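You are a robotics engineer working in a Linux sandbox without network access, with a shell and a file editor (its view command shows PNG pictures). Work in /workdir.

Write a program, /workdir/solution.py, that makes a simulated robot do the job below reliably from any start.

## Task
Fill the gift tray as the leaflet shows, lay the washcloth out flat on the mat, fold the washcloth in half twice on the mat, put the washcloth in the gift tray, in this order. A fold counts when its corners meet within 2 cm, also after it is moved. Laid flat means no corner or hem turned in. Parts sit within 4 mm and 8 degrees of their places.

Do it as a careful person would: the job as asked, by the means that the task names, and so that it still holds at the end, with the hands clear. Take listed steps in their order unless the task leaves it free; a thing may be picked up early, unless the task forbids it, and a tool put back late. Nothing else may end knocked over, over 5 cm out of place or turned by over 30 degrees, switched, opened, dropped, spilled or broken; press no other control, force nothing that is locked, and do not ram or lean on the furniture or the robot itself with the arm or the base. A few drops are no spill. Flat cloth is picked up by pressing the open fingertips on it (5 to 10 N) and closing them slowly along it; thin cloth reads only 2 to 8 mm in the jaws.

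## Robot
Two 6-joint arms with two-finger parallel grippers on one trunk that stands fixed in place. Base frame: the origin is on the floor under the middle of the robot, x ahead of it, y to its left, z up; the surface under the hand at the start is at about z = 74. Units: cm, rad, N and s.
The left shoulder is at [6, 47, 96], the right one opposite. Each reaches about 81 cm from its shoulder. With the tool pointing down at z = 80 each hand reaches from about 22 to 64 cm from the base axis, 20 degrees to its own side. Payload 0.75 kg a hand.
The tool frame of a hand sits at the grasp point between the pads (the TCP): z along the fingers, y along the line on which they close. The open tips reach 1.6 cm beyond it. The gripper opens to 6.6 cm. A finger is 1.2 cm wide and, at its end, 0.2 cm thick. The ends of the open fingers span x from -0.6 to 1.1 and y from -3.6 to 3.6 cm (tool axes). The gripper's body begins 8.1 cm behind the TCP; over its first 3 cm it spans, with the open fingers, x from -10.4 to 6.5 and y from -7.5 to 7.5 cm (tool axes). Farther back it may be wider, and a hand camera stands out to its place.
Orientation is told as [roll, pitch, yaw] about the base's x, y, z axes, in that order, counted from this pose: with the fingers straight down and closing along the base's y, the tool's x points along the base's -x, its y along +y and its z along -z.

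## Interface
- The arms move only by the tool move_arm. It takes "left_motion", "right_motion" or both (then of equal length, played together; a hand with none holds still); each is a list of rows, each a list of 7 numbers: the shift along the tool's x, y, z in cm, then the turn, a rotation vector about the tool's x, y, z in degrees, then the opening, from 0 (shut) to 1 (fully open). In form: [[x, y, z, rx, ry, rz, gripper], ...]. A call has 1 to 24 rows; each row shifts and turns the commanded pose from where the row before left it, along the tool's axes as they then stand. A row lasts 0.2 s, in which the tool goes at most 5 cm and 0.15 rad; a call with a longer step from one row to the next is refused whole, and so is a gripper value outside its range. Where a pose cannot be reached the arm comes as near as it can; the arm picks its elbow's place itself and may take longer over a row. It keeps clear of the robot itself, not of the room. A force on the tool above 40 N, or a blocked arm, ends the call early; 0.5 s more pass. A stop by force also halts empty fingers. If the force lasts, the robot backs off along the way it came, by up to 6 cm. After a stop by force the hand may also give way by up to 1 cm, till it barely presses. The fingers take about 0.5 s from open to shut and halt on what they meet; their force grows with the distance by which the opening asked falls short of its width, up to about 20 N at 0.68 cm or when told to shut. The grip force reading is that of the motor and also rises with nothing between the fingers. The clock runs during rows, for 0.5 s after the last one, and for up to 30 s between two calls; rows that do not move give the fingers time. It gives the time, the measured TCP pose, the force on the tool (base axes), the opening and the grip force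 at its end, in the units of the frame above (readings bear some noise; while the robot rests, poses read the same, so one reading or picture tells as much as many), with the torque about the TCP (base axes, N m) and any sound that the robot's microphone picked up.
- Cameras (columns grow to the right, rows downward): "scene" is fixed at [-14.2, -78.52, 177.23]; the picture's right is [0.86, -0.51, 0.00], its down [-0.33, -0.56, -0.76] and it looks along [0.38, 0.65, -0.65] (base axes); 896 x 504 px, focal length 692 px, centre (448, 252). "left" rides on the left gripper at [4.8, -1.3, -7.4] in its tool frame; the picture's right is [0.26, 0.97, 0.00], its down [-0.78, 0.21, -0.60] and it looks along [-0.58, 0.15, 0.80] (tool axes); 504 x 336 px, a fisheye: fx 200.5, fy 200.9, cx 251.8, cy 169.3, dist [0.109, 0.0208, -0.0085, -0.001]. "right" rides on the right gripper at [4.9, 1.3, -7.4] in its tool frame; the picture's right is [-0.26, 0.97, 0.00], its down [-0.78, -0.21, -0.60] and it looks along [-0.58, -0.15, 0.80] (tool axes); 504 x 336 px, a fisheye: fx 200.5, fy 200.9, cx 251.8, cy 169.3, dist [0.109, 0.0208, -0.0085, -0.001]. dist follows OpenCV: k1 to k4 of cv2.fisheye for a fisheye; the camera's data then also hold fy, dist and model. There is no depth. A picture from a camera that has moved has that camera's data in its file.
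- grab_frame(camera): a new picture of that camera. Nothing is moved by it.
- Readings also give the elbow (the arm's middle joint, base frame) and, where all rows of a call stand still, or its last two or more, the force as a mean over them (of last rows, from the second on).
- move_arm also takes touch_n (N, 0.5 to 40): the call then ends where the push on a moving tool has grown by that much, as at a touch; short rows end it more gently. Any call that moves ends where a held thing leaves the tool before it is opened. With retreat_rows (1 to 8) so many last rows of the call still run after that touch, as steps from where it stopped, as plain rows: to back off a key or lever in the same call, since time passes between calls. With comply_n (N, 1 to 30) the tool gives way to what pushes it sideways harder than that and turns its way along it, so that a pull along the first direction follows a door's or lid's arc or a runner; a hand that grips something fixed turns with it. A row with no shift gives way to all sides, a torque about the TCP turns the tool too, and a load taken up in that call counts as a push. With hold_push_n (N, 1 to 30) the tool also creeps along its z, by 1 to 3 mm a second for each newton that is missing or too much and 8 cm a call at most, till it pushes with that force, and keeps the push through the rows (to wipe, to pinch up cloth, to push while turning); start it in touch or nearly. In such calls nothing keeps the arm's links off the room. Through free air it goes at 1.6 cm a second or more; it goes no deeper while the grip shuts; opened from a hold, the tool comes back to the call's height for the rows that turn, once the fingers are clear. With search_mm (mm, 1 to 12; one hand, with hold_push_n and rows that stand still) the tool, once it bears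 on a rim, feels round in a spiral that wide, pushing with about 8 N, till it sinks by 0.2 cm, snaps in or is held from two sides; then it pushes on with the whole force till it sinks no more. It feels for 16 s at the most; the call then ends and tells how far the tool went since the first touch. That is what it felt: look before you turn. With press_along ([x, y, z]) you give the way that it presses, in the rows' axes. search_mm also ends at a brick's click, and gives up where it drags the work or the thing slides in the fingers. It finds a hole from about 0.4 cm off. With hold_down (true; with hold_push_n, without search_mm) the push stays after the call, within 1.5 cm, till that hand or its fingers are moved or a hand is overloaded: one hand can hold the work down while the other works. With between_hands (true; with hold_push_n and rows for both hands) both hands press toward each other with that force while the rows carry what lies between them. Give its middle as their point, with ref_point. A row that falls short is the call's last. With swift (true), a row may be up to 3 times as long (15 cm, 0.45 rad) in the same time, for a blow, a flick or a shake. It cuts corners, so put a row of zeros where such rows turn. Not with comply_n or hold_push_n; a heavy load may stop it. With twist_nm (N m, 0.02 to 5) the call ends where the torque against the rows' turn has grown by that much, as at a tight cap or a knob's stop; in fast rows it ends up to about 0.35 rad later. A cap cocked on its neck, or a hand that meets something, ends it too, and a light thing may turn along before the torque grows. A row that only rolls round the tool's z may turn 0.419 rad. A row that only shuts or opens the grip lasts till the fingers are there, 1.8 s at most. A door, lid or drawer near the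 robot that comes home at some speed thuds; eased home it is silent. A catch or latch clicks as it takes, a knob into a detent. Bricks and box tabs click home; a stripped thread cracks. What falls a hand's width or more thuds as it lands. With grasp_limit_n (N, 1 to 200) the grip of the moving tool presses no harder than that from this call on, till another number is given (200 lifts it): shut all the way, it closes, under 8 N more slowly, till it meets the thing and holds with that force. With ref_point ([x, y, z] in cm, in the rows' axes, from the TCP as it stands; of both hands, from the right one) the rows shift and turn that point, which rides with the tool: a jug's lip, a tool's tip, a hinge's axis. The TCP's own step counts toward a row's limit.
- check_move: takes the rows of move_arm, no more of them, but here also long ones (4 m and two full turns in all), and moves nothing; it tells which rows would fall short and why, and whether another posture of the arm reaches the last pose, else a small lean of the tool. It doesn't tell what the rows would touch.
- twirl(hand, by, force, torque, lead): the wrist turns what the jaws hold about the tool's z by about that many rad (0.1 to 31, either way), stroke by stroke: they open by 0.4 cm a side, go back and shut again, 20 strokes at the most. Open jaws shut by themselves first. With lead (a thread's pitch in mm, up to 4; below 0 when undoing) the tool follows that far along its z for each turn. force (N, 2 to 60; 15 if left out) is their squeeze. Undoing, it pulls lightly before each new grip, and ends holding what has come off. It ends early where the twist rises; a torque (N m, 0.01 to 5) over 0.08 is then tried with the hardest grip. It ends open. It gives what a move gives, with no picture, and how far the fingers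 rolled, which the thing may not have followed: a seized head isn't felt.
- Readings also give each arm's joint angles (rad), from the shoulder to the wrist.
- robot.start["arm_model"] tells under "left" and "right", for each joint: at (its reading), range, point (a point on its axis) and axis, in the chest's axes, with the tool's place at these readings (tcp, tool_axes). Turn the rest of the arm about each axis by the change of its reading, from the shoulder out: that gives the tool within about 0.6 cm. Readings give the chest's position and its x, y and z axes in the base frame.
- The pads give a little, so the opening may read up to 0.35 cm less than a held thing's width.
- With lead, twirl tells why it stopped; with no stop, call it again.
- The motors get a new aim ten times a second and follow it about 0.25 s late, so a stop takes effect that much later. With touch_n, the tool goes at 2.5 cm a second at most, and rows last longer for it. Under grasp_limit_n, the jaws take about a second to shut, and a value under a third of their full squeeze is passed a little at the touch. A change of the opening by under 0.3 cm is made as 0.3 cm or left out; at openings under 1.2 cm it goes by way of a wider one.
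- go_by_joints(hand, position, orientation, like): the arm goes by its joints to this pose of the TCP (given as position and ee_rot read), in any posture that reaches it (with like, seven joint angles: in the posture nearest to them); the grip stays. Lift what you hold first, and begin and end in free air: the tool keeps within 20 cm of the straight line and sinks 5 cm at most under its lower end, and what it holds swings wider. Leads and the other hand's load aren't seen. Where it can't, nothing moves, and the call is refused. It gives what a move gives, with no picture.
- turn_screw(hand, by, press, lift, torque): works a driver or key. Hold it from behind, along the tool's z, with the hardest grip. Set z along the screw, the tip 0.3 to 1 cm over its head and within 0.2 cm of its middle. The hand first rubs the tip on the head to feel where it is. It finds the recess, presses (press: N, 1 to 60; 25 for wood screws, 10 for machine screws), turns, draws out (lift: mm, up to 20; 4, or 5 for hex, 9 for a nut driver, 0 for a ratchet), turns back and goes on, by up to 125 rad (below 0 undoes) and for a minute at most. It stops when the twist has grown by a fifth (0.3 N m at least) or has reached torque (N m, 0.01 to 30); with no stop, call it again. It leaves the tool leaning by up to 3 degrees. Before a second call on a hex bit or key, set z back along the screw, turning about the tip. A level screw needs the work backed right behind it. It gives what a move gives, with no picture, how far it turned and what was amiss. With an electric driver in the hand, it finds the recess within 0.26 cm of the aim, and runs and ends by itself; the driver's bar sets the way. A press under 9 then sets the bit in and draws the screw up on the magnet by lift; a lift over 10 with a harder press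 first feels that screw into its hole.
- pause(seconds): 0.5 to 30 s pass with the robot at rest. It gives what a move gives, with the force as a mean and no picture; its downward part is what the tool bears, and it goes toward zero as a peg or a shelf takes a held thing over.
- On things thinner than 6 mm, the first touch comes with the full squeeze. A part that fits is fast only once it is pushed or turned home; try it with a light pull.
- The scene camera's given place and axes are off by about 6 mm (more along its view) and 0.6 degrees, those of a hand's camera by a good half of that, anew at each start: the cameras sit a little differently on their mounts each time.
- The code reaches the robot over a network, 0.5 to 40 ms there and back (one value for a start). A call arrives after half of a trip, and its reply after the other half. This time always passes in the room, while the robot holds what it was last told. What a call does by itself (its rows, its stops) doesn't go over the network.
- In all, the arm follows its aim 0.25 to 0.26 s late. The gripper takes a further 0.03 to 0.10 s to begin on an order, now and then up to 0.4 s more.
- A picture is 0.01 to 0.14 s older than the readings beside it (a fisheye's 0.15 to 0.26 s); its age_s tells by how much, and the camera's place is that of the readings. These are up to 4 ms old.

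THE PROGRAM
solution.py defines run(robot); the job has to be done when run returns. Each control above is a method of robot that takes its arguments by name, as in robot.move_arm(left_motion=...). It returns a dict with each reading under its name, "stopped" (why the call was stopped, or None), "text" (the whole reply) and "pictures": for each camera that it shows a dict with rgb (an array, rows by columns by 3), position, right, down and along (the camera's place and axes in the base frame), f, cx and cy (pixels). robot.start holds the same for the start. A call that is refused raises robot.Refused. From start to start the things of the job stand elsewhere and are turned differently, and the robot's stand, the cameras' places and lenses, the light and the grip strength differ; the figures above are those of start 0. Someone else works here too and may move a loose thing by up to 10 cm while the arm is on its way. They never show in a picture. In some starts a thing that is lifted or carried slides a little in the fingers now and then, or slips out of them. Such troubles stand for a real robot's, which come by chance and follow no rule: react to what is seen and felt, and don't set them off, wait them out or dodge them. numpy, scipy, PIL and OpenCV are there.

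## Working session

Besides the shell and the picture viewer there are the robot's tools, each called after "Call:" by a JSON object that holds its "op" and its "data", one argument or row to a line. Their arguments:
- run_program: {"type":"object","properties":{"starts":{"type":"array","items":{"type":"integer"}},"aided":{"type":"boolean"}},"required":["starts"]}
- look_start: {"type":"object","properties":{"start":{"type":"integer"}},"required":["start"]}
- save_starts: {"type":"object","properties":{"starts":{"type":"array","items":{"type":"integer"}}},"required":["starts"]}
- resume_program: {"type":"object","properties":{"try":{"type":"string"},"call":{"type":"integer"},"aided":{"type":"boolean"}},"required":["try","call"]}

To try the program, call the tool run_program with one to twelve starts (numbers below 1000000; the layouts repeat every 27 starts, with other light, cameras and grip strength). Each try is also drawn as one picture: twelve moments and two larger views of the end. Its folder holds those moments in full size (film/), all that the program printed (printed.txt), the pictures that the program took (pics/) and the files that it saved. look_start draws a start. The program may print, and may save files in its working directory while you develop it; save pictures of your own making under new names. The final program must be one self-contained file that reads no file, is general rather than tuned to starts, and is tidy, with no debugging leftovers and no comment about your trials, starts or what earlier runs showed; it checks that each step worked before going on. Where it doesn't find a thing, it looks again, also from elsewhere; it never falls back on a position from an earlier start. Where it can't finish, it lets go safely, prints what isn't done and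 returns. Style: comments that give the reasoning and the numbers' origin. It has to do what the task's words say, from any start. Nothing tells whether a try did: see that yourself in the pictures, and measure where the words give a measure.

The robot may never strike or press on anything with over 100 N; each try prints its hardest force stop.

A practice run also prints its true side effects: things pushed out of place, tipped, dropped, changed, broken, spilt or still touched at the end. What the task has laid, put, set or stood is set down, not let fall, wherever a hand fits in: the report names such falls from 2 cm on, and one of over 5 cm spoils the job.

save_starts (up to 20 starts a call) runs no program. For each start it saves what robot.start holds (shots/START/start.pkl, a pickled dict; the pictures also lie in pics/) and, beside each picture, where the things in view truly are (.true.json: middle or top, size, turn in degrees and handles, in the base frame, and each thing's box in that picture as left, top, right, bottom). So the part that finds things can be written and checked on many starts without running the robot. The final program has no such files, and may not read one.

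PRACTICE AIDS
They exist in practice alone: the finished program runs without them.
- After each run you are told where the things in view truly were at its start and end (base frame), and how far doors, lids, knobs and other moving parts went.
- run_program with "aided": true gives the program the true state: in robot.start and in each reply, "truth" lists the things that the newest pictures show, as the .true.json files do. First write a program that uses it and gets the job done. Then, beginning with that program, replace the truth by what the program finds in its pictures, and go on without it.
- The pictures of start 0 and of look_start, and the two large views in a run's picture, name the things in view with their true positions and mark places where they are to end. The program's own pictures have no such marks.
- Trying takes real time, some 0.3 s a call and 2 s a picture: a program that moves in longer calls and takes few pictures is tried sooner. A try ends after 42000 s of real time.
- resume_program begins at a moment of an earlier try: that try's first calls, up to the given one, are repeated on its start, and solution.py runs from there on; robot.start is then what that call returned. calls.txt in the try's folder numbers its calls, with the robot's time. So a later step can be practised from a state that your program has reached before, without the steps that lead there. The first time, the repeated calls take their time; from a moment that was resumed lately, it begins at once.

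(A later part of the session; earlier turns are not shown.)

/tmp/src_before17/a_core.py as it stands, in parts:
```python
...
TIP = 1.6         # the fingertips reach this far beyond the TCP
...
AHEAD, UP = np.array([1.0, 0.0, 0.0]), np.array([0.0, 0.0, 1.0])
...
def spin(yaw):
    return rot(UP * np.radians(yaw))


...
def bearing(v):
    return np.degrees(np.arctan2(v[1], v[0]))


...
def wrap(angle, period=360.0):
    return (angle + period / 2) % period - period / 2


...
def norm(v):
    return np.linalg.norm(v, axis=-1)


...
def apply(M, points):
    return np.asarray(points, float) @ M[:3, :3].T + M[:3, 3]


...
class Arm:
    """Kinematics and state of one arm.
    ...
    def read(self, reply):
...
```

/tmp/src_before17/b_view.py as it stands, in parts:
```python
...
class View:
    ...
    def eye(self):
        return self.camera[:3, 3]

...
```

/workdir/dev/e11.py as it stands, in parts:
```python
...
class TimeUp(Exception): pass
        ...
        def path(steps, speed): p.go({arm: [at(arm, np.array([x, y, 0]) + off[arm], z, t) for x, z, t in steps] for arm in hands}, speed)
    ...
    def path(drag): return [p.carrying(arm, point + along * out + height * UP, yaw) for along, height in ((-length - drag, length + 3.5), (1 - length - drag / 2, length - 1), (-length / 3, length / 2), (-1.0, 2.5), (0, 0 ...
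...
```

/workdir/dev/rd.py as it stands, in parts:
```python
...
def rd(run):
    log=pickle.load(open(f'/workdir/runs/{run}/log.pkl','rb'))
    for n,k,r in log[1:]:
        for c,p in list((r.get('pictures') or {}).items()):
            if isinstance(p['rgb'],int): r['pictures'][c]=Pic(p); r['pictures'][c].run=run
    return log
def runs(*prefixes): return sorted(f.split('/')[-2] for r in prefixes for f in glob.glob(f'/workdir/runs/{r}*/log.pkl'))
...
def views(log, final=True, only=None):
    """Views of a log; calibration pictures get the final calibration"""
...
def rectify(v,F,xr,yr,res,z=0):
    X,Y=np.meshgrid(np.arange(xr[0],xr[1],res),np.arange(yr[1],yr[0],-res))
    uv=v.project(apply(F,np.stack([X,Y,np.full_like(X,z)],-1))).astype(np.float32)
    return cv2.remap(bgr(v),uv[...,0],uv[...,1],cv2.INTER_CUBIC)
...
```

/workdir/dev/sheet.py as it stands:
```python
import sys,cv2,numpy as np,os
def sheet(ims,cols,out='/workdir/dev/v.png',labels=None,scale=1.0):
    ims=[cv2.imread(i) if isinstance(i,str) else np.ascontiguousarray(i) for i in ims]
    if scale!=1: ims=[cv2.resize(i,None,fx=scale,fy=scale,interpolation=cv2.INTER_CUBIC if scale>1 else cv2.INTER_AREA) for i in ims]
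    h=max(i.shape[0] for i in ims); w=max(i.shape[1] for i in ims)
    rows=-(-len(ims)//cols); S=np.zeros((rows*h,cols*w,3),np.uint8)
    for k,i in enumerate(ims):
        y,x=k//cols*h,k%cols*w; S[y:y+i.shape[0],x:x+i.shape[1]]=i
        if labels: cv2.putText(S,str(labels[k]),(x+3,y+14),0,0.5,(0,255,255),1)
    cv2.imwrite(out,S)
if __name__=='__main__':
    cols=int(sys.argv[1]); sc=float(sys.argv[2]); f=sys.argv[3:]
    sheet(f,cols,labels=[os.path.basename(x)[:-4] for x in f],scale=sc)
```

```bash
cd /workdir; cat dev/t_pk3.py; cat dev/log.py; cat dev/xc.py; cat dev/build.sh
```

```text
import sys; sys.path.insert(0,'/workdir/dev')
from rd import *
ims=[];lab=[]
for run in runs(*sys.argv[1:]):
    log=rd(run); S={}; todo=[]
    for n,k,r in log:
        if n!='note' or k['tag']!='state': continue
        S[k['name']]=k
        if k['name']=='released': todo.append((k,S['before'],S['goal'],S['down']))
    ns=[k['n'] for n,k,r in log if n=='note' and k['tag']=='view']
    for k,b,g,d in todo:
        want=[n for n in ns if n>k['n']][:2]; V=views(log,only=want); way,out=b['d'],-b['h']
        if np.cross(way,out)[2]<0: R=np.c_[way,out,UP]
        else: R=np.c_[way,out,UP]
        F=np.eye(4); F[:3,:3]=R; F[:3,3]=g['goal']; C=(k['C'][k['order']][[1,2,3,0]]-g['goal'])@R
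        e=(C[2:].mean(0)-C[:2].mean(0))[:2]
        if abs(e[0])>5: continue
        row=[]
        for v in V:
            im=rectify(v,F,(-20,5),(-20,5),0.1,1.2)
            for c,col in zip(C,((255,0,0),(0,255,0),(0,255,255),(255,0,255))): cv2.circle(im,(int((c[0]+20)*10),int((5-c[1])*10)),3,col,-1)
            row.append(im)
        ims.append(np.hstack(row)); lab.append(f"{run[-3:]} t{k['time']:.0f} e{e.round(1)} m-tip{C[2:,0].mean()-((d['tip']-g['goal'])@way):.1f}")
sheet(ims,3,labels=lab,scale=1.0,out='/workdir/dev/v.png')


# ---- development only: logging wrapper ----
import pickle, traceback, time
np.set_printoptions(precision=2, suppress=True, linewidth=200)
class Logged:
    def __init__(s, robot):
        s.r = robot; s.start = robot.start; s.Refused = robot.Refused; s.log = [('start', {}, robot.start)]
        s.truth = {a['name'] + ('_goal' if 'top' in a and a['name'] == 'gift tray' else ''): a for a in robot.start.get('truth') or []}
        s.time = 0; s.n = 0
    def __getattr__(s, name):
        f = getattr(s.r, name)
        def g(**k):
            r = f(**k); s.n += 1; s.log.append((name, k, r)); s.time = r.get('time', s.time)
            for a in r.get('truth') or []:
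                s.truth[a['name'] + ('_goal' if 'top' in a and a['name'] == 'gift tray' else '')] = a
            if r.get('stopped'): s.note('say', text='STOP ' + str(r['stopped']))
            if 'out of reach' in r['text']: s.note('say', text='SHORT ' + str([l for l in r['text'].split(chr(10)) if 'out of reach' in l]))
            return r
        return g
    def note(s, tag, **k): s.log.append(('note', dict(tag=tag, n=s.n, time=s.time, **k), {}))
    def save(s):
        pics = [p for _, _, r in s.log[1:] for p in (r.get('pictures') or {}).values()]
        for k in range(0, len(pics), 70):
            pickle.dump([cv2.imencode('.png', np.ascontiguousarray(p['rgb']))[1] for p in pics[k:k + 70]], open(f'pics_{k // 70}.pkl', 'wb'))
        for k, p in enumerate(pics): p['rgb'] = k
        pickle.dump(s.log, open('log.pkl', 'wb'))
LOG = None
_look = Body.look
def _logged_look(self, arm):
    v = _look(self, arm)
    LOG.note('view', arm=arm.name, q=v.q, errors=arm.errors.copy(), mounts=list(arm.mounts), width=arm.width, camera=v.camera, tool=v.tool, colour=self.table_colour[arm.name])
    return v
Body.look = _logged_look
def say(*a): LOG.note('say', text=' '.join(map(str, a)))
def logged(main):
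    def run(robot):
        global LOG
        LOG = Logged(robot); t0 = time.time()
        try: main(LOG)
        except Exception as e: LOG.note('say', text=traceback.format_exc()); print('EXC', repr(e))
        finally:
            LOG.save(); print('sim', LOG.time, 'real', round(time.time() - t0), 'cpu', round(time.process_time()))
    return run
def TP(name):
    a = LOG.truth[name]; return upright(*a['centre'], a.get('yaw', 0))
# ---- shared aided helpers ----
LAYOUT = {(37.8,-21.3):0,(40.0,-38.2):1,(42.8,-43.3):2,(38.8,-28.6):3,(55.7,-30.6):4,(45.0,-24.3):5,(36.4,-34.5):6,(44.0,-43.5):7,(47.2,-35.2):8,(44.5,-37.8):9,(44.6,-36.6):10,(34.9,-35.0):11,(55.2,-41.1):12,(52.0,-37.7):13,(40.7,-28.6):14,(43.8,-26.4):15,(46.8,-44.6):16,(45.4,-29.7):17,(37.3,-45.2):18,(37.4,-45.6):19,(45.6,-44.9):20,(45.2,-51.8):21,(45.4,-45.3):22,(44.0,-23.1):23,(54.1,-34.1):24,(39.1,-32.8):25,(44.0,-46.5):26}
def layout():
    c = LOG.truth['gift tray']['centre'][:2]
    return LAYOUT[min(LAYOUT, key=lambda k: norm(np.array(k) - c))]
def near(yaw, to, period=180): return to + wrap(yaw - to, period)
def viewing(arm, point, distance, yaw, tilt=0.0, ahead=8.0):
    point = np.array(point, float)
    for t in range(int(tilt), 80, 3):
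        M = arm.hand(point, yaw, t)
        d = M[:3, :3] @ np.array([-np.sin(np.radians(ahead)), 0, np.cos(np.radians(ahead))])
        M[:3, 3] = point - distance * d - M[:3, :3] @ arm.mount()[:3, 3]
        if arm.solve(M) is not None: return M
    raise Trouble('no view')
def start_aided(robot):
    global G, MAT
    b = Body(robot); MAT, views = calibrate(b)
    LOG.note('cal', mat=MAT, errors={a.name: a.errors for a in b.arms}, mounts={a.name: a.mounts for a in b.arms})
    G = MAT @ inv(upright(*LOG.truth['mat']['top'], 0))
    return b
def scene(b, tag, show=True):
    if b.moved: b.pause()
    b.robot.grab_frame(camera='scene'); w = LOG.truth['washcloth']; LOG.note('scene', name=tag)
    C = apply(G, w['own_corners'])
    if show: say(tag, (C - MAT[:3, 3]).round(1).tolist(), w['lies_open'])
    return C
TN={'tray':'gift tray','insert':'wooden insert','candle':'lavender candle','bottle':'bath salts bottle','lip balm':'lip balm','soap':'honey soap','card':'gift card','card rest':'card rest'}
def tpose(name):
    a = LOG.truth[TN[name]]; return G @ upright(*a['centre'], a['yaw']) @ pose((0, 0, -a['size'][2] / 2))
def audit(p, tag):
    o = []
    for t in p.known():
        if TN[t.name] in LOG.truth:
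            e = to_six(inv(tpose(t.name)) @ t.pose); o.append(f'{t.name[:6]} {e[0]:.2f},{e[1]:.2f},{e[2]:.2f},{np.degrees(e[5]):.0f}d')
    say('audit', tag, ' | '.join(o))
_refit = Bench.refit
def refit(self, thing, view, *a):
    ok = _refit(self, thing, view, *a)
    if TN[thing.name] in LOG.truth and LOG.truth[TN[thing.name]].get('tilt', 0) < 3:
        e = to_six(inv(tpose(thing.name)) @ thing.pose); say('   vs truth', e[:3], round(np.degrees(e[5]), 1))
    return ok
Bench.refit = refit
#!/bin/bash
cd /workdir; cat src/[a-y]_*.py dev/log.py dev/xc.py "$@" > solution.py; python3 -c "import ast;ast.parse(open('solution.py').read())" && python3 -m pyflakes solution.py 2>/dev/null | head
```

```bash
cd /workdir; python3 dev/t_pk3.py 028
```

```text
(no output)
```

View /workdir/dev/v.png

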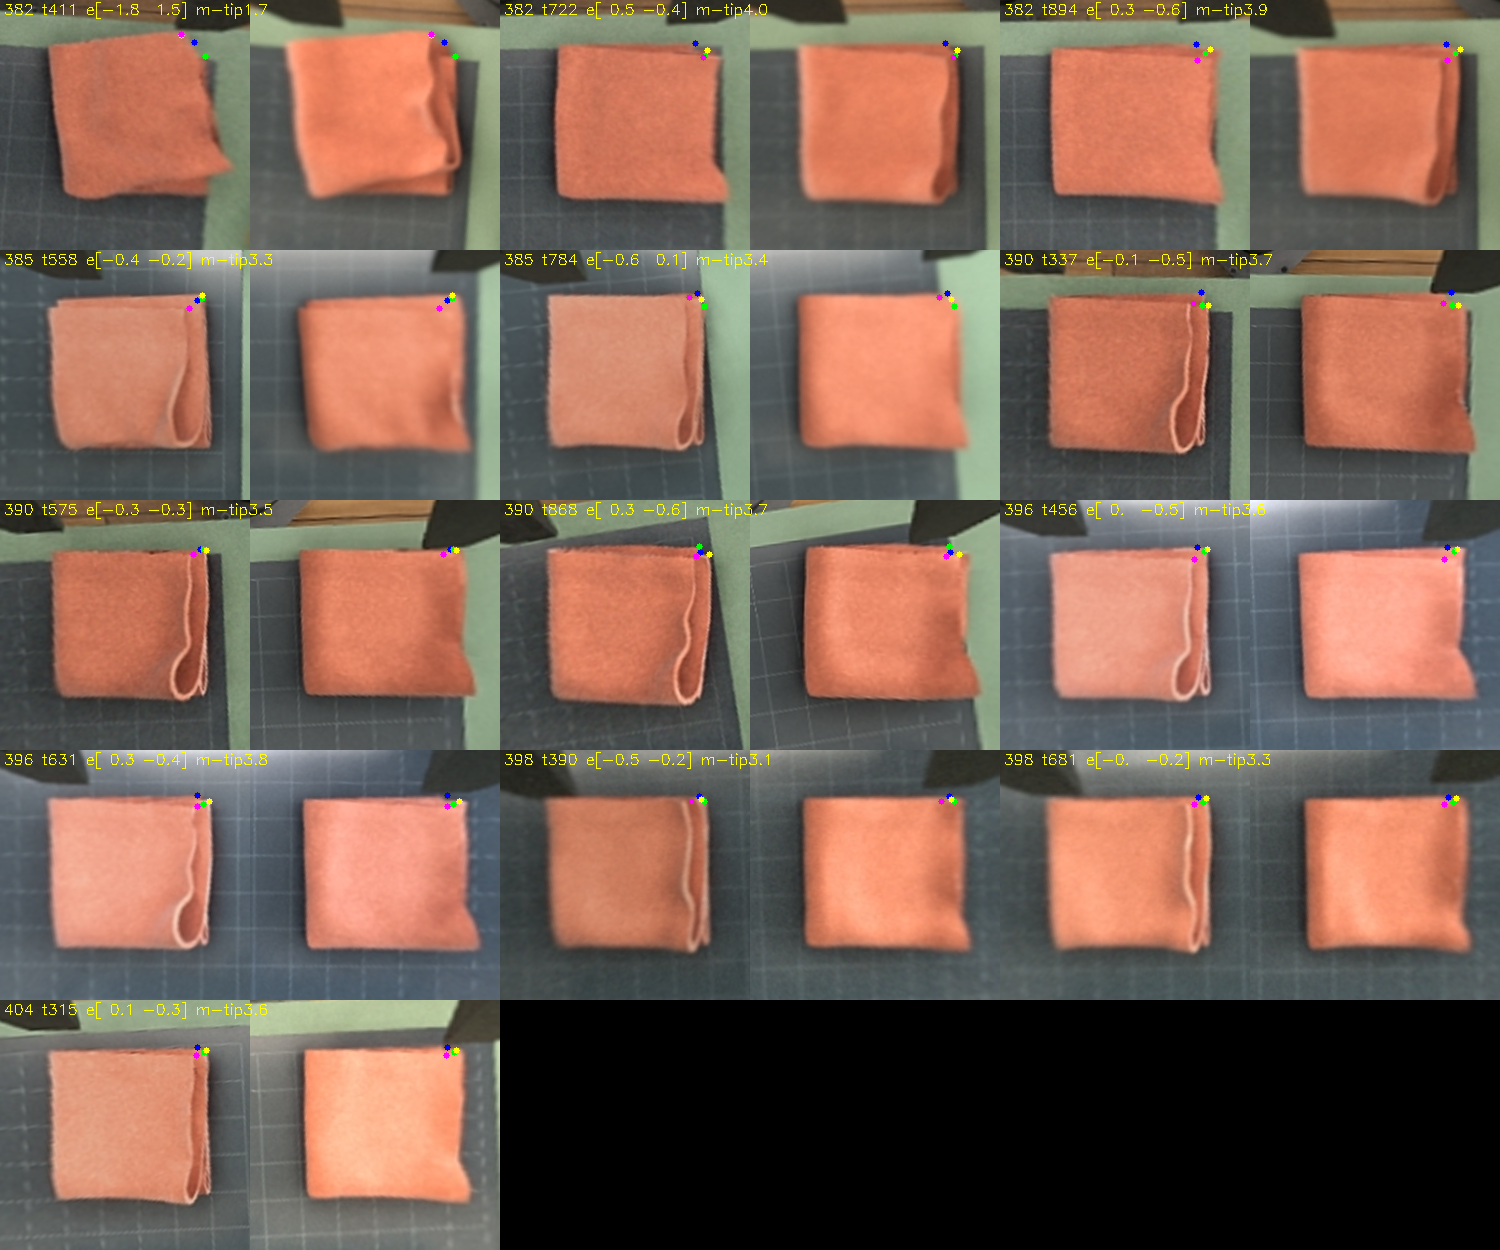

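```bash
cd /workdir
ls runs/*/log.pkl | sed 's/runs.//;s/.log.pkl//' | tr '\n' ' '; cat > dev/t_carry.py <<'EOF'
import sys; sys.path.insert(0,'/workdir/dev')
from rd import *
def f(v): return '('+','.join(f'{x:5.2f}' for x in v)+')'
def gap(C): return cdist(C[:,:2],C[:,:2]).max()
for run in runs(*[a for a in sys.argv[1:] if a[0]!='-']):
    log=rd(run); S={}
    for n,k,r in log:
        if n!='note' or k['tag']!='state': continue
        nm=k['name']; S[nm]=k
        if nm=='cdone':
            b=S['before']; way,out=b['d'],-b['h']; A=np.c_[way,out,UP]; o=np.array(b['order'])[[1,2,3,0]]
            P0=(S['cbefore']['C'][o]-(0,0,74.2))@A
            def rel(nm):
                P=(S[nm]['C'][o]-(0,0,74.2))@A; return P
            P=rel('cdone'); D=P-P0; D[:,:2]-=D[:,:2].mean(0)
            P1=rel('cshut'); D1=P1-P0
            print(run[-3:],f"w{S['cshut']['w']:.2f}/{S['chang']['w']:.2f} F{S['cshut']['F'][2]:.0f} {gap(P0):.2f}->{gap(P):.2f}",' '.join(f(p[:2]) for p in D),'h',f(P[:,2]),'| shut',' '.join(f(p[1:]) for p in D1))
EOF
python3 dev/t_carry.py 027 028
```

```text
003_start0 004_start15 004_start16 004_start2 005_start0 005_start3 006_start1 006_start16 006_start18 006_start2 006_start20 006_start22 008_start3 008_start7 009_start12 009_start2 009_start7 010_start54 010_start57 010_start60 010_start66 010_start72 010_start73 010_start74 010_start78 012_start128 012_start131 012_start132 012_start81 012_start87 012_start94 012_start98 013_start135 013_start146 013_start147 013_start153 013_start154 013_start158 013_start57 014_start141 014_start146 014_start57 017_start184 018_start169 019_start169 020_start193 021_start0 024_start274 025_start298 025_start301 025_start308 025_start316 026_start349 027_start352 027_start360 027_start361 027_start364 027_start367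 027_start370 027_start373 027_start376 027_start377 028_start382 028_start385 028_start387 028_start390 028_start393 028_start395 028_start396 028_start398 028_start404 352 w0.83/0.79 F10 2.81->1.90 (-0.90,-0.29) (-0.04,-0.91) (-0.79,-0.38) ( 1.73, 1.58) h ( 0.60, 0.60, 2.30, 2.70) | shut (-1.04,-0.10) (-1.32, 0.50) (-0.04, 2.30) ( 0.23, 1.30)
352 w0.90/0.83 F7 1.94->2.06 (-0.77,-0.54) (-0.92, 0.45) ( 0.49, 0.23) ( 1.21,-0.14) h ( 0.30, 1.30, 2.00, 3.40) | shut (-1.31, 0.90) (-1.25, 2.30) (-1.62, 1.90) (-1.18, 1.10)
361 w1.02/0.90 F6 2.71->2.66 ( 0.14, 0.75) (-0.45,-0.26) (-0.05,-0.15) ( 0.35,-0.34) h ( 0.30, 1.00, 1.90, 3.00) | shut ( 0.90, 0.00) ( 0.20, 1.20) (-1.60, 1.70) ( 0.01, 0.30)
361 w1.08/1.08 F10 1.92->2.52 ( 1.35, 0.20) (-2.25,-0.07) (-0.24,-0.73) ( 1.14, 0.60) h ( 0.60, 2.10, 3.10, 4.40) | shut (-2.40, 0.30) ( 0.01, 2.50) (-0.69, 1.40) (-0.19, 0.40)
361 w0.99/0.93 F8 1.97->2.19 (-0.31, 0.73) ( 1.45, 0.07) (-2.17,-1.13) ( 1.03, 0.33) h ( 0.60, 0.60, 2.30, 3.40) | shut (-1.74, 1.10) (-1.31, 0.60) (-1.18, 0.50) (-0.37,-0.10)
364 w1.25/0.87 F9 2.75->3.42 ( 2.31, 1.29) ( 2.06,-0.83) (-3.45,-0.82) (-0.93, 0.36) h ( 0.90, 1.10, 1.10, 2.00) | shut (-0.86, 1.30) (-1.55, 1.00) (-1.62, 2.40) (-1.15, 2.30)
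364 w1.06/0.93 F15 2.31->2.14 (-1.17, 0.21) ( 0.02,-0.30) (-1.58,-0.39) ( 2.73, 0.48) h ( 0.70, 1.70, 2.40, 2.90) | shut ( 0.21, 0.20) ( 0.01, 1.90) (-0.39, 1.70) (-0.70, 0.60)
364 w1.35/0.86 F14 1.06->0.91 ( 0.97, 0.31) (-0.93, 0.49) (-0.31,-0.80) ( 0.27, 0.00) h ( 0.60, 1.00, 1.60, 2.90) | shut ( 0.08, 0.80) ( 0.08, 1.60) (-0.32, 1.60) (-1.01, 1.60)
367 w1.39/0.82 F25 3.10->2.91 (-0.13, 0.50) (-0.53, 0.49) ( 0.18,-0.40) ( 0.48,-0.59) h ( 0.30, 0.30, 1.00, 2.90) | shut ( 1.30,-0.10) (-0.01,-0.10) (-0.50, 2.40) (-0.09, 0.30)
367 w1.07/0.92 F12 2.31->2.68 (-0.13,-0.95) ( 0.03, 0.18) (-0.05,-0.03) ( 0.15, 0.80) h ( 0.70, 0.60, 1.30, 2.70) | shut (-1.13, 0.70) (-1.23, 0.60) (-0.93, 0.40) (-1.25, 1.70)
367 w0.94/0.86 F11 2.77->2.14 (-0.35,-0.10) (-0.55,-0.30) ( 0.85,-0.30) ( 0.05, 0.70) h ( 0.60, 0.90, 0.90, 2.40) | shut (-1.10, 1.30) ( 0.10, 0.80) (-1.90, 1.00) (-0.10, 0.80)
370 w0.89/0.79 F16 2.10->3.26 ( 0.28,-1.14) (-0.56, 0.34) (-0.16, 0.35) ( 0.44, 0.46) h ( 0.30, 0.30, 1.00, 2.70) | shut (-0.31, 0.70) (-1.31, 0.60) (-1.40, 1.90) (-0.79, 1.10)
370 w0.92/0.82 F15 4.10->2.10 (-2.00, 0.53) (-0.43,-1.00) (-0.24,-0.79) ( 2.67, 1.25) h ( 0.70, 0.60, 1.70, 4.40) | shut (-0.53, 1.40) (-1.13, 1.20) (-0.73, 1.20) (-0.69, 1.30)
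373 w0.99/0.92 F13 1.80->1.99 (-0.58,-0.62) ( 0.09, 0.20) ( 0.10, 0.00) ( 0.39, 0.41) h ( 0.60, 0.60, 1.20, 3.00) | shut (-2.21, 0.80) (-2.30, 0.80) (-1.11, 2.80) (-1.31, 1.40)
376 w0.92/0.86 F7 3.55->3.32 ( 0.12, 0.41) (-0.26, 0.08) (-0.05,-0.00) ( 0.18,-0.49) h ( 0.30, 0.50, 1.70, 2.70) | shut ( 0.09, 0.70) (-0.15,-0.40) (-0.74, 2.40) (-0.43, 1.30)
376 w1.30/1.12 F10 3.08->2.82 (-0.06,-1.11) ( 0.19,-0.29) ( 0.09,-0.29) (-0.23, 1.69) h ( 0.60, 1.20, 2.90, 3.00) | shut (-0.57,-0.20) ( 0.09, 1.00) (-0.99, 1.10) (-0.46, 0.00)
390 w1.33/1.14 F10 1.35->1.70 ( 0.27,-0.46) ( 0.00,-0.00) ( 0.07, 0.21) (-0.34, 0.25) h ( 0.30, 0.50, 1.80, 2.00) | shut (-1.66, 0.40) (-1.95, 0.40) (-0.14, 2.70) ( 0.16, 2.50)
396 w1.16/1.00 F8 1.39->1.40 ( 0.40,-0.18) (-0.50, 0.73) (-0.00,-0.17) ( 0.10,-0.38) h ( 0.30, 1.20, 2.00, 2.40) | shut (-2.50, 0.40) (-0.40, 1.80) (-0.90, 2.20) (-0.90, 1.70)
398 w1.33/1.23 F11 1.34->2.53 ( 0.19, 0.33) ( 0.91,-0.46) (-0.40, 0.02) (-0.70, 0.11) h ( 0.30, 0.90, 1.90, 2.70) | shut (-2.09, 0.30) (-0.50, 2.30) (-0.50, 2.90) (-0.80, 2.20)
```

```bash
cd /workdir; ls runs | grep -E '^01[23]'; for d in runs/012*; do echo $d $(wc -l < $d/calls.txt 2>/dev/null) $(tail -c 200 $d/printed.txt 2>/dev/null | tr '\n' ' '); done; free -m; df -h /workdir | tail -1
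```

```text
012_start127
012_start128
012_start131
012_start132
012_start57
012_start81
012_start87
012_start92
012_start93
012_start94
012_start98
012_start99
013_start135
013_start141
013_start146
013_start147
013_start152
013_start153
013_start154
013_start158
013_start57
runs/012_start127
runs/012_start128 370 sim 560.7 real 2649 cpu 74
runs/012_start131 314 EXC Trouble('the insert could not be handled') sim 479.6 real 2375 cpu 60
runs/012_start132 268 sim 411.1 real 2030 cpu 65
runs/012_start57
runs/012_start81 318 sim 487.3 real 2425 cpu 69
runs/012_start87 242 EXC Trouble('the left hand cannot reach [ 32. -20. 82.]') sim 350.6 real 1793 cpu 59
runs/012_start92
runs/012_start93 364 EXC Trouble('the soap could not be handled') sim 574.8 real 2780 cpu 73
runs/012_start94 305 sim 461.7 real 2381 cpu 62
runs/012_start98 324 sim 511.6 real 2576 cpu 67
runs/012_start99 404 EXC Trouble('the lip balm could not be handled') sim 636.7 real 3202 cpu 92
               total        used        free      shared  buff/cache   available
Mem:            3984         376        3263          13         576        3608
Swap:              0           0           0
/dev/vda        252G  4.6G   77G   6% /bash: runs/012_start127/calls.txt: No such file or directory
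bash: runs/012_start57/calls.txt: No such file or directory
bash: runs/012_start92/calls.txt: No such file or directory
```

```bash
cd /workdir; grep -n -A32 'def carry' dev/e12.py | cut -c1-260; echo ------; grep -n -A26 'def carry\|def clamp' dev/e11.py | cut -c1-260 | head -60
```

```text
27:def carry(p, way, out, kind):
28-    arm = p.right; C = cloth_truth()[0]; corner = np.r_[((C @ way).max() * way + (C @ out).max() * out)[:2], MAT_TOP]; diag = unit(way + out)
29-    if norm((corner - arm.shoulder)[:2]) > 62 and norm((corner - p.left.shoulder)[:2]) < 60: arm = p.left
30-    p.rise(p.other(arm)); p.rise(arm); p.make_way(p.other(arm), pose((0, -arm.side * 30, 0)))
31-    st = lambda tag: p.stage(tag, arm, kind=kind)
32-    if kind == 0:
33-        point = corner - 2.5 * diag; plan = p.easiest_pinch(arm, point, np.cross(UP, diag), FULL_OPEN)
34-        if plan is None: return
35-        M, yaw = plan; length, outward, low = 19.0, diag, 0.3
36-        def at(point, tilt): return p.carrying(arm, point, yaw)
37-        p.go({arm: [p.above(arm, M)]}, openings={arm: FULL_OPEN}); p.look(arm); st('cbefore')
38-        p.go({arm: [raised(M, 3.2)]}, 15); p.go({arm: [raised(M, 2.4)]}, 5); p.go({arm: [p.bearing_down(arm, M, FULL_OPEN, MAT_TOP + 0.15)]}, 4, free=False); st('cpressed')
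39-    else:
40-        steps = ((6.6, 10), (4.4, 15), (2.4, 24)) if kind == 3 else ((5.6, 12), (3.7, 17), (2.0, 26))
41-        outward = diag if kind == 3 else out; edge = corner - (0, 4, 7.5, 0)[kind] * way
42-        point = edge - (steps[0][0] / 2 - (0.0 if kind == 3 else 0.6)) * outward; length, low = (16.5 if kind == 3 else 11.5), 1.5
43-        def at(point, tilt): return p.scooping(arm, point, -outward, tilt)
44-        p.go({arm: [at(point + 12 * UP, 0)]}, openings={arm: steps[0][0]}); p.look(arm); st('cbefore')
45-        M = at(point, steps[0][1]); p.go({arm: [raised(M, 3.6)]}, 15); p.go({arm: [raised(M, 2.6)]}, 5)
46-        for W, tilt in steps:
47-            p.go({arm: [p.bearing_down(arm, at(point, tilt), W, MAT_TOP)]}, 4, openings={arm: W}, free=False); st('cpressed')
48-    p.grip(arm, 0); st('cshut')
49-    def path(drag): return [at(point + along * outward + height * UP, tilt) for along, height, tilt in ((-length - drag, length + 4.5, 5), (1 - length - drag / 2, length - 0.5, 10), (-length / 3, length / 2 + 0.5, 20), (-1.0, 2.5 + low / 2, 25), (0, low, 25
50-    p.go({arm: path(-1)[::-1][1:]}, 12); st('chang'); LOG.grab_frame(camera='scene')
51-    p.go({arm: path(2)}, 10); st('claid')
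52-    p.grip(arm, FULL_OPEN); st('copened'); shift = (kind > 0) * 1.5 * outward
53-    p.go({arm: [arm.leaning(shifted(arm.tool, shift + z * UP), TIPS) for z in (2.5, 11)]}, 12); st('cdone'); LOG.grab_frame(camera='scene'); p.look(arm)
54-def unfold(p, out):
55-    C = cloth_truth()[0]; tip = Tip(0, C[np.argmax(C[:, 2])] - 3.5 * out, out, (90, 90)); p.inside_tip = lambda tip, inset: np.r_[(tip.point - 0.6 * out)[:2], MAT_TOP + 1.2]
56-    def take_tip(arm, pinch):
57-        p.press_and_close({arm: pinch.tool})
58-        if arm.width < 0.12: raise Lost('unfold missed')
59-        return tips_of(pinch.tool)
------
```

```bash
cd /workdir; grep -n -A24 'def carry\|def clamp' dev/e10.py | cut -c1-260 | head -70; ls runs | grep -E '^02[0-3]' | tr '\n' ' '; ls runs/023_start244 | head; cat runs/023_start244/printed.txt | head -20
```

```text
020_start190 020_start191 020_start192 020_start193 020_start194 020_start199 020_start200 020_start202 020_start208 021_start0 022_start217 022_start218 022_start226 022_start227 022_start231 022_start232 022_start233 022_start234 022_start242 023_start244 023_start245 023_start247 023_start253 023_start254 023_start256 023_start258 023_start262 023_start269 calls.txt
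film.png
printed.txt
solution.py
sim 508.6 real 3609 cpu 23
```

```bash
cd /workdir; cat > dev/t_scoop.py <<'EOF'
import sys; sys.path.insert(0,'/workdir/dev')
from rd import *
def f(v): return '('+','.join(f'{x:5.2f}' for x in v)+')'
for run in runs(*[a for a in sys.argv[1:] if a[0]!='-']):
    log=rd(run); st=log[0][2]; cal=[k for n,k,r in log if n=='note' and k['tag']=='cal'][0]
    arms={h:Arm(h,st) for h in ('left','right')}
    for h,a in arms.items(): a.errors=cal['errors'][h]
    on=None
    for n,k,r in log:
        if n=='note' and k['tag']=='state':
            if k['name']=='before': b=k; way,out=b['d'],-b['h']; A=np.c_[way,out,UP]
            if k['name']=='cbefore': on=[]; C=k['C']@A; O=np.r_[C[:,:2].max(0),74.2]; print(run[-3:],end=' ')
            if k['name']=='cshut':
                print(' | '.join(on[2:])); on=None
        if n=='move_arm' and on is not None:
            a=arms['right']; a.read(r); M=a.tool
            T=np.array([apply(M,(0.4,s*a.width/2,TIP))@A-O for s in (1,-1)]); T=T[np.argsort(-T[:,1])]
            on.append(f"w{a.width:.1f} o{f(T[0,1:])} i{f(T[1,1:])} F{a.force[2]:3.0f}{'S' if r['stopped'] else ''}")
EOF
python3 dev/t_scoop.py 027 028 | cut -c1-240
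```

```text
352 w5.6 o( 0.77,-0.05) i(-4.63, 1.32) F 12 | w3.7 o( 0.22,-0.03) i(-3.28, 1.18) F 10 | w2.0 o(-1.23,-0.01) i(-3.01, 0.94) F  9 | w0.8 o(-1.96, 0.31) i(-2.69, 0.71) F 10
352 w5.6 o( 0.87,-0.08) i(-4.63, 1.10) F  7 | w3.7 o(-0.51,-0.01) i(-4.01, 1.08) F  2 | w1.9 o(-1.75, 0.20) i(-3.47, 1.04) F  4 | w0.9 o(-2.29, 0.81) i(-3.10, 1.21) F  7
361 w5.6 o( 0.43,-0.08) i(-5.04, 1.14) F  9 | w3.7 o(-0.92,-0.06) i(-4.46, 1.07) F  3 | w2.0 o(-1.31, 0.19) i(-3.14, 1.11) F  2 | w1.0 o(-1.86, 0.53) i(-2.77, 0.99) F  6
361 w5.6 o( 0.48,-0.08) i(-4.97, 1.19) F 12 | w3.6 o(-1.09,-0.07) i(-4.51, 1.06) F 11 | w2.0 o(-1.47, 0.18) i(-3.26, 1.09) F  4S | w2.0 o(-1.43, 0.00) i(-3.26, 0.92) F  9 | w1.1 o(-2.31, 0.53) i(-3.27, 1.02) F 10
361 w5.6 o( 0.74,-0.05) i(-4.71, 1.26) F  6 | w3.7 o(-0.34,-0.02) i(-3.84, 1.12) F  7 | w2.0 o(-1.38, 0.14) i(-3.15, 1.01) F  6 | w1.0 o(-1.94, 0.58) i(-2.83, 1.02) F  8
364 w5.6 o( 0.70, 0.09) i(-4.78, 1.24) F 15 | w3.7 o(-0.93, 0.08) i(-4.45, 1.18) F 19 | w2.1 o(-1.93, 0.25) i(-3.79, 1.19) F  6 | w1.2 o(-2.24, 0.64) i(-3.35, 1.21) F  9
364 w5.6 o( 0.93, 0.07) i(-4.54, 1.23) F 13 | w3.7 o(-0.31, 0.05) i(-3.86, 1.15) F 20 | w2.1 o(-1.44, 0.13) i(-3.33, 1.06) F 13 | w1.1 o(-2.09, 0.61) i(-3.03, 1.09) F 15
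364 w5.6 o( 0.84, 0.05) i(-4.61, 1.21) F 16 | w3.7 o(-0.56, 0.08) i(-4.09, 1.19) F 22 | w2.1 o(-1.68, 0.12) i(-3.53, 1.04) F 14 | w1.4 o(-2.10, 0.35) i(-3.30, 0.97) F 14
367 w5.6 o( 0.63, 0.17) i(-4.79, 1.38) F 11 | w3.7 o(-0.67, 0.16) i(-4.17, 1.28) F 20 | w2.0 o(-1.51, 0.21) i(-3.30, 1.14) F 25 | w1.4 o(-1.76, 0.29) i(-2.98, 0.94) F 25
367 w5.5 o( 0.53, 0.18) i(-4.87, 1.44) F 13 | w3.6 o(-0.68, 0.18) i(-4.14, 1.27) F  9 | w1.9 o(-2.05, 0.23) i(-3.73, 1.08) F 12 | w1.1 o(-2.57, 0.66) i(-3.52, 1.15) F 12
367 w5.6 o( 0.26, 0.17) i(-5.18, 1.44) F 11 | w3.7 o(-0.97, 0.18) i(-4.48, 1.35) F 18 | w2.0 o(-1.97, 0.29) i(-3.70, 1.24) F  5S | w2.0 o(-1.93, 0.24) i(-3.71, 1.14) F 12 | w0.9 o(-2.67, 0.72) i(-3.51, 1.15) F 11
370 w5.6 o( 0.67, 0.07) i(-4.82, 1.23) F 11 | w3.7 o(-0.84, 0.09) i(-4.33, 1.17) F  8 | w2.1 o(-1.92, 0.29) i(-3.81, 1.23) F  3S | w2.0 o(-1.88, 0.20) i(-3.65, 1.08) F 10 | w0.9 o(-2.53, 0.80) i(-3.32, 1.20) F 16
370 w5.5 o( 0.81, 0.07) i(-4.61, 1.19) F 14 | w3.7 o(-0.40, 0.09) i(-3.95, 1.14) F 15 | w2.0 o(-1.50, 0.13) i(-3.35, 1.01) F 12 | w0.9 o(-2.32, 0.59) i(-3.15, 0.99) F 15
373 w5.6 o( 0.85, 0.07) i(-4.64, 1.25) F 12 | w3.5 o(-0.73, 0.11) i(-4.11, 1.15) F  8 | w1.9 o(-1.96, 0.37) i(-3.70, 1.24) F  4S | w2.0 o(-1.90, 0.19) i(-3.67, 1.09) F  9 | w1.0 o(-2.60, 0.68) i(-3.48, 1.13) F 13
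376 w5.6 o( 0.42, 0.12) i(-5.05, 1.35) F 18 | w3.7 o(-0.50, 0.12) i(-4.07, 1.24) F 26 | w2.0 o(-1.58, 0.19) i(-3.38, 1.10) F  8 | w0.9 o(-2.23, 0.72) i(-3.05, 1.14) F  7
376 w5.6 o( 0.29, 0.13) i(-5.19, 1.30) F 18 | w3.7 o(-1.14, 0.18) i(-4.70, 1.31) F  6 | w2.1 o(-2.12, 0.21) i(-3.97, 1.14) F  8 | w1.3 o(-2.49, 0.50) i(-3.65, 1.09) F 10
390 w6.6 o( 0.55, 0.06) i(-5.86, 1.54) F 13 | w4.4 o(-0.39, 0.09) i(-4.56, 1.45) F 15 | w2.4 o(-1.57, 0.13) i(-3.73, 1.22) F  7 | w1.3 o(-2.17, 0.51) i(-3.35, 1.12) F 10
396 w5.6 o( 0.42, 0.08) i(-5.04, 1.26) F 11 | w3.8 o(-0.90, 0.09) i(-4.48, 1.20) F  7 | w1.8 o(-2.13, 0.36) i(-3.75, 1.16) F  6 | w1.2 o(-2.40, 0.77) i(-3.43, 1.29) F  8
398 w6.6 o( 0.69, 0.03) i(-5.74, 1.40) F 12 | w4.4 o(-0.57, 0.05) i(-4.78, 1.36) F  8 | w2.2 o(-1.74, 0.09) i(-3.70, 1.09) F  5S | w2.2 o(-1.75, 0.08) i(-3.71, 1.07) F 12 | w1.3 o(-2.22, 0.55) i(-3.40, 1.15) F 11
```

```bash
cd /workdir; cat > dev/t_pk4.py <<'EOF'
import sys; sys.path.insert(0,'/workdir/dev')
from rd import *
ims=[];lab=[]
def gap(C): return cdist(C[:,:2],C[:,:2]).max()
for run in runs(*sys.argv[1:]):
    log=rd(run); S={}; todo=[]
    for n,k,r in log:
        if n!='note' or k['tag']!='state': continue
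        S[k['name']]=k
        if k['name']=='cdone': todo.append((S['released'],k,S['before'],S['cshut']))
    ns=[k['n'] for n,k,r in log if n=='note' and k['tag']=='view']
    for k0,k1,b,sh in todo:
        if gap(k0['C'])>2.15: continue
        row=[]
        for k,cnt in ((k0,1),(k1,2)):
            want=[n for n in ns if n>k['n']][:cnt]; V=views(log,only=want); way,out=b['d'],-b['h']
            R=np.c_[way,out,UP]; g=np.r_[k['C'][:,:2].mean(0),74.2]
            F=np.eye(4); F[:3,:3]=R; F[:3,3]=g; C=(k['C'][b['order']][[1,2,3,0]]-g)@R
            for v in V:
                im=rectify(v,F,(-21,4),(-21,4),0.1,1.2)
                for c,col in zip(C,((255,0,0),(0,255,0),(0,255,255),(255,0,255))): cv2.circle(im,(int((c[0]+21)*10),int((4-c[1])*10)),3,col,-1)
                row.append(im)
        if len(row)==3: ims.append(np.hstack(row)); lab.append(f"{run[-3:]} t{k['time']:.0f} w{sh['w']:.2f} {gap(k0['C']):.2f}->{gap(k1['C']):.2f}")
sheet(ims,2,labels=lab,scale=1.0,out='/workdir/dev/v.png')
EOF
python3 dev/t_pk4.py 027 028
```

```text
(no output)
```

View /workdir/dev/v.png

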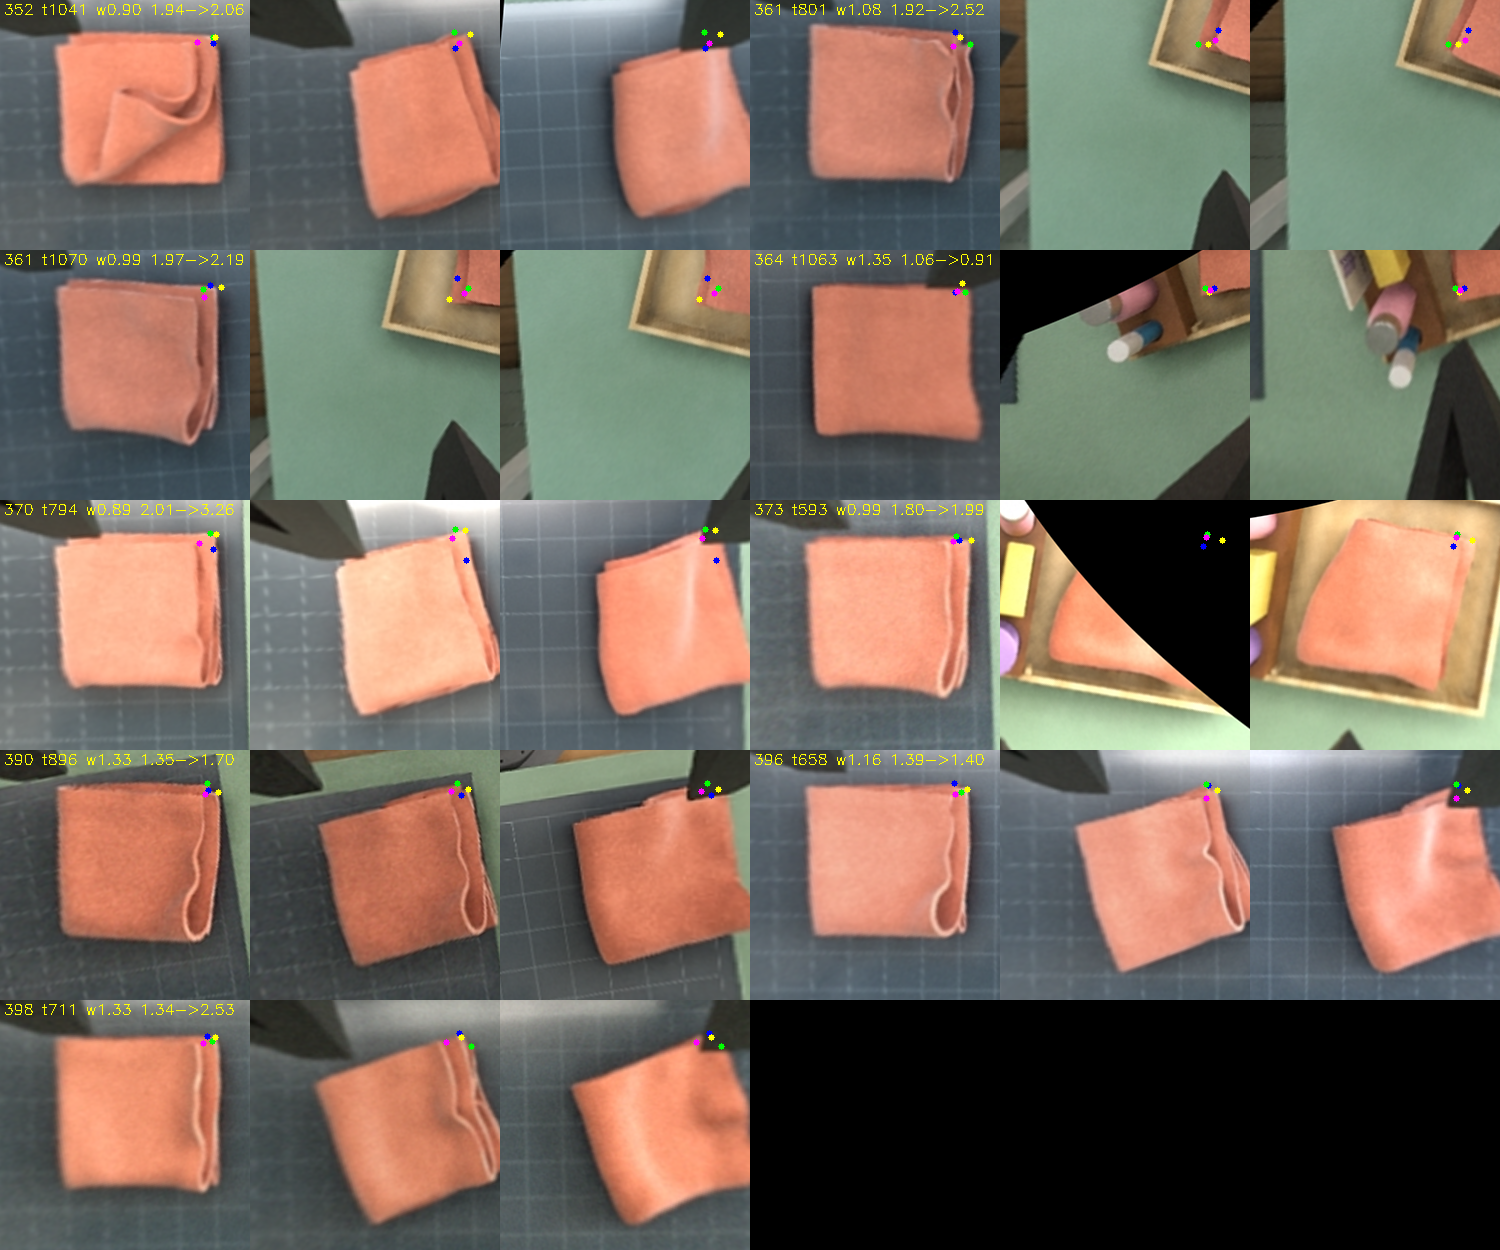

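```bash
cd /workdir; cat > dev/t_carry.py <<'EOF'
import sys; sys.path.insert(0,'/workdir/dev')
from rd import *
def f(v): return '('+','.join(f'{x:5.2f}' for x in v)+')'
def gap(C): return cdist(C[:,:2],C[:,:2]).max()
def modes(P): return np.r_[(P[1]-P[0])[:2],(P[2]-P[3])[:2],(P[2]+P[3]-P[0]-P[1])[:2]/2]
for run in runs(*[a for a in sys.argv[1:] if a[0]!='-']):
    log=rd(run); S={}
    for n,k,r in log:
        if n!='note' or k['tag']!='state': continue
        nm=k['name']; S[nm]=k
        if nm=='cdone':
            b=S['before']; way,out=b['d'],-b['h']; A=np.c_[way,out,UP]; o=np.array(b['order'])[[1,2,3,0]]
            k0=S['cbefore']; turn=wrap(bearing(k['C'].mean(0)-k['centre'])-bearing(k0['C'].mean(0)-k0['centre']))
            m0=modes(k0['C'][o]@A); m1=modes(k['C'][o]@(spin(turn)@A)); d=m1-m0
            print(run[-3:],f"w{S['cshut']['w']:.2f} turn{turn:5.0f} {gap(k0['C']):.2f}->{gap(k['C']):.2f} before",*[f(v) for v in m0.reshape(3,2)],'change',*[f(v) for v in d.reshape(3,2)])
EOF
python3 dev/t_carry.py 027 028
```

```text
352 w0.83 turn  -74 2.81->1.90 before ( 0.14, 0.62) ( 2.81, 0.08) (-0.76,-0.48) change ( 0.14, 0.35) (-0.92,-0.33) ( 0.12, 0.85)
352 w0.90 turn   28 1.94->2.06 before ( 0.07, 0.60) ( 1.88, 0.50) (-0.70, 0.06) change ( 0.61, 0.84) (-0.45,-0.28) ( 1.65,-0.40)
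361 w1.02 turn   20 2.71->2.66 before (-0.31, 0.90) ( 2.18, 1.33) (-1.46, 0.38) change (-0.57,-0.70) ( 0.01,-0.50) ( 0.34,-0.10)
361 w1.08 turn  171 1.92->2.52 before ( 1.52,-1.17) ( 0.68, 0.91) (-0.59,-0.36) change ( 0.30, 2.92) (-0.06,-0.40) ( 0.21, 0.80)
361 w0.99 turn -174 1.97->2.19 before (-0.67,-0.36) ( 1.73, 0.94) ( 0.59,-0.50) change (-0.30, 1.48) (-0.22,-0.58) ( 0.09, 1.74)
364 w1.25 turn  156 2.75->3.42 before ( 0.23, 1.02) ( 1.46, 0.61) ( 1.81,-0.12) change ( 0.25,-0.02) (-0.26,-0.52) ( 0.76,-0.40)
364 w1.06 turn  166 2.31->2.14 before (-0.60,-0.40) ( 2.20, 0.69) (-0.40,-0.15) change ( 0.24, 1.41) (-0.12,-1.00) (-0.31, 0.38)
364 w1.35 turn  167 1.06->0.91 before ( 1.00,-0.08) ( 0.49, 0.71) (-0.06, 0.50) change (-0.14,-0.20) (-0.37,-0.63) ( 0.22,-0.23)
367 w1.39 turn   13 3.10->2.91 before ( 0.57, 2.11) ( 1.98, 1.53) (-1.61, 0.67) change ( 0.08,-0.10) ( 0.05,-0.24) ( 0.62,-0.76)
367 w1.07 turn  -19 2.31->2.68 before (-0.25, 0.37) ( 2.26, 0.49) (-0.52, 0.54) change (-0.33, 1.01) (-0.20,-0.13) (-0.31, 0.56)
367 w0.94 turn  -35 2.77->2.14 before ( 1.50,-0.59) (-0.21, 2.30) (-0.95, 0.65) change ( 0.02, 0.68) (-0.04,-0.89) ( 0.31, 0.19)
370 w0.89 turn   17 2.10->3.26 before (-0.24, 1.59) ( 1.88, 0.95) (-0.46, 0.24) change ( 0.09, 1.66) (-0.41,-0.52) ( 0.59, 0.81)
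370 w0.92 turn  -75 4.10->2.10 before ( 0.23, 1.51) ( 3.20, 0.15) (-2.37, 0.44) change ( 0.25, 0.23) (-1.30,-0.36) ( 1.51,-0.15)
373 w0.99 turn   -7 1.80->1.99 before (-0.21, 0.39) ( 1.80, 0.16) ( 0.41,-0.24) change ( 0.52, 0.87) (-0.27,-0.22) ( 0.46, 0.52)
376 w0.92 turn   11 3.55->3.32 before (-0.60, 1.46) ( 2.25, 0.75) (-1.95, 0.72) change (-0.14,-0.16) (-0.03, 0.06) ( 0.21,-0.14)
376 w1.30 turn  -50 3.08->2.82 before (-0.15,-0.91) ( 1.83, 1.21) (-1.40,-0.89) change ( 0.29, 0.93) ( 0.15,-0.07) ( 0.02, 0.05)
390 w1.33 turn   15 1.35->1.70 before (-0.11, 0.69) ( 1.28, 0.20) ( 0.35,-0.60) change ( 0.05, 0.52) ( 0.39,-0.50) (-0.31, 0.45)
396 w1.16 turn   19 1.39->1.40 before ( 0.70,-0.80) ( 1.20, 0.59) ( 0.35,-0.40) change (-0.85, 0.96) ( 0.10,-0.20) (-0.23,-0.64)
398 w1.33 turn   17 1.34->2.53 before ( 0.51,-0.49) ( 1.19, 0.62) (-0.05,-0.15) change ( 0.28,-1.09) ( 0.39,-0.56) (-1.06, 0.47)
```

```bash
cd /workdir
cat > dev/t_mc18.py <<'EOF'
import numpy as np, itertools
r=np.random.default_rng(0); N=20000
def W(*s): return np.sinh(0.5*r.normal(size=(N,*s)))/0.5/1.14
def gap(P): return np.linalg.norm(P[:,:,None]-P[:,None],axis=-1).max((1,2))
def sim(a,b,my,cs=1.0,mx=0):
    c=0.3*W(); aw=a+c+0.28*W(); bw=b+c+0.3*W(); s=0.2+0.3*(aw-bw)+0.17*W()
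    near=np.c_[-(s+.15+.19*W()),aw]; far=np.c_[s-.15+.19*W(),bw]
    up=near+(1.75,-.25)+(.27,.22)*W(2); lo=far+(0,.12)+(.08,.18)*W(2); mid=(mx,my)+(.4,.27)*W(2)
    P=np.stack([-lo/2,lo/2,mid+up/2,mid-up/2],1)
    Q=P+np.array([(0,-.5),(0,-.15),(0,.1),(0,.5)])+cs*np.array([(.25,.45),(.3,.4),(.2,.2),(.2,.2)])*W(4,2)
    g,h=gap(P),gap(Q); return (g<2).mean(),(h<2).mean(),((g<2)&(h<2)).mean(),np.median(h)
for cs in (1,0.5):
  res=sorted([(sim(a,b,my,cs)[2],a,b,my) for a in (.3,.6,.9) for b in (-1.3,-1,-.7,-.4) for my in (-.7,-.5,-.3,0)])[::-1]
  for x in res[:4]: print(cs,x[1:],np.round(sim(*x[1:],cs),2))
print(np.round(sim(.75,-.65,-.3),2))
EOF
python3 dev/t_mc18.py
```

```text
1 (0.9, -0.7, -0.5) [0.93 0.89 0.85 1.47]
1 (0.6, -0.7, -0.5) [0.95 0.88 0.86 1.47]
1 (0.6, -0.7, -0.3) [0.96 0.87 0.85 1.51]
1 (0.9, -0.4, -0.5) [0.93 0.88 0.85 1.48]
0.5 (0.6, -0.7, -0.3) [0.96 0.95 0.93 1.36]
0.5 (0.9, -0.7, -0.3) [0.95 0.95 0.93 1.35]
0.5 (0.6, -0.7, -0.5) [0.95 0.96 0.93 1.33]
0.5 (0.6, -0.4, -0.3) [0.95 0.94 0.92 1.38]
[0.96 0.87 0.85 1.5 ]
```

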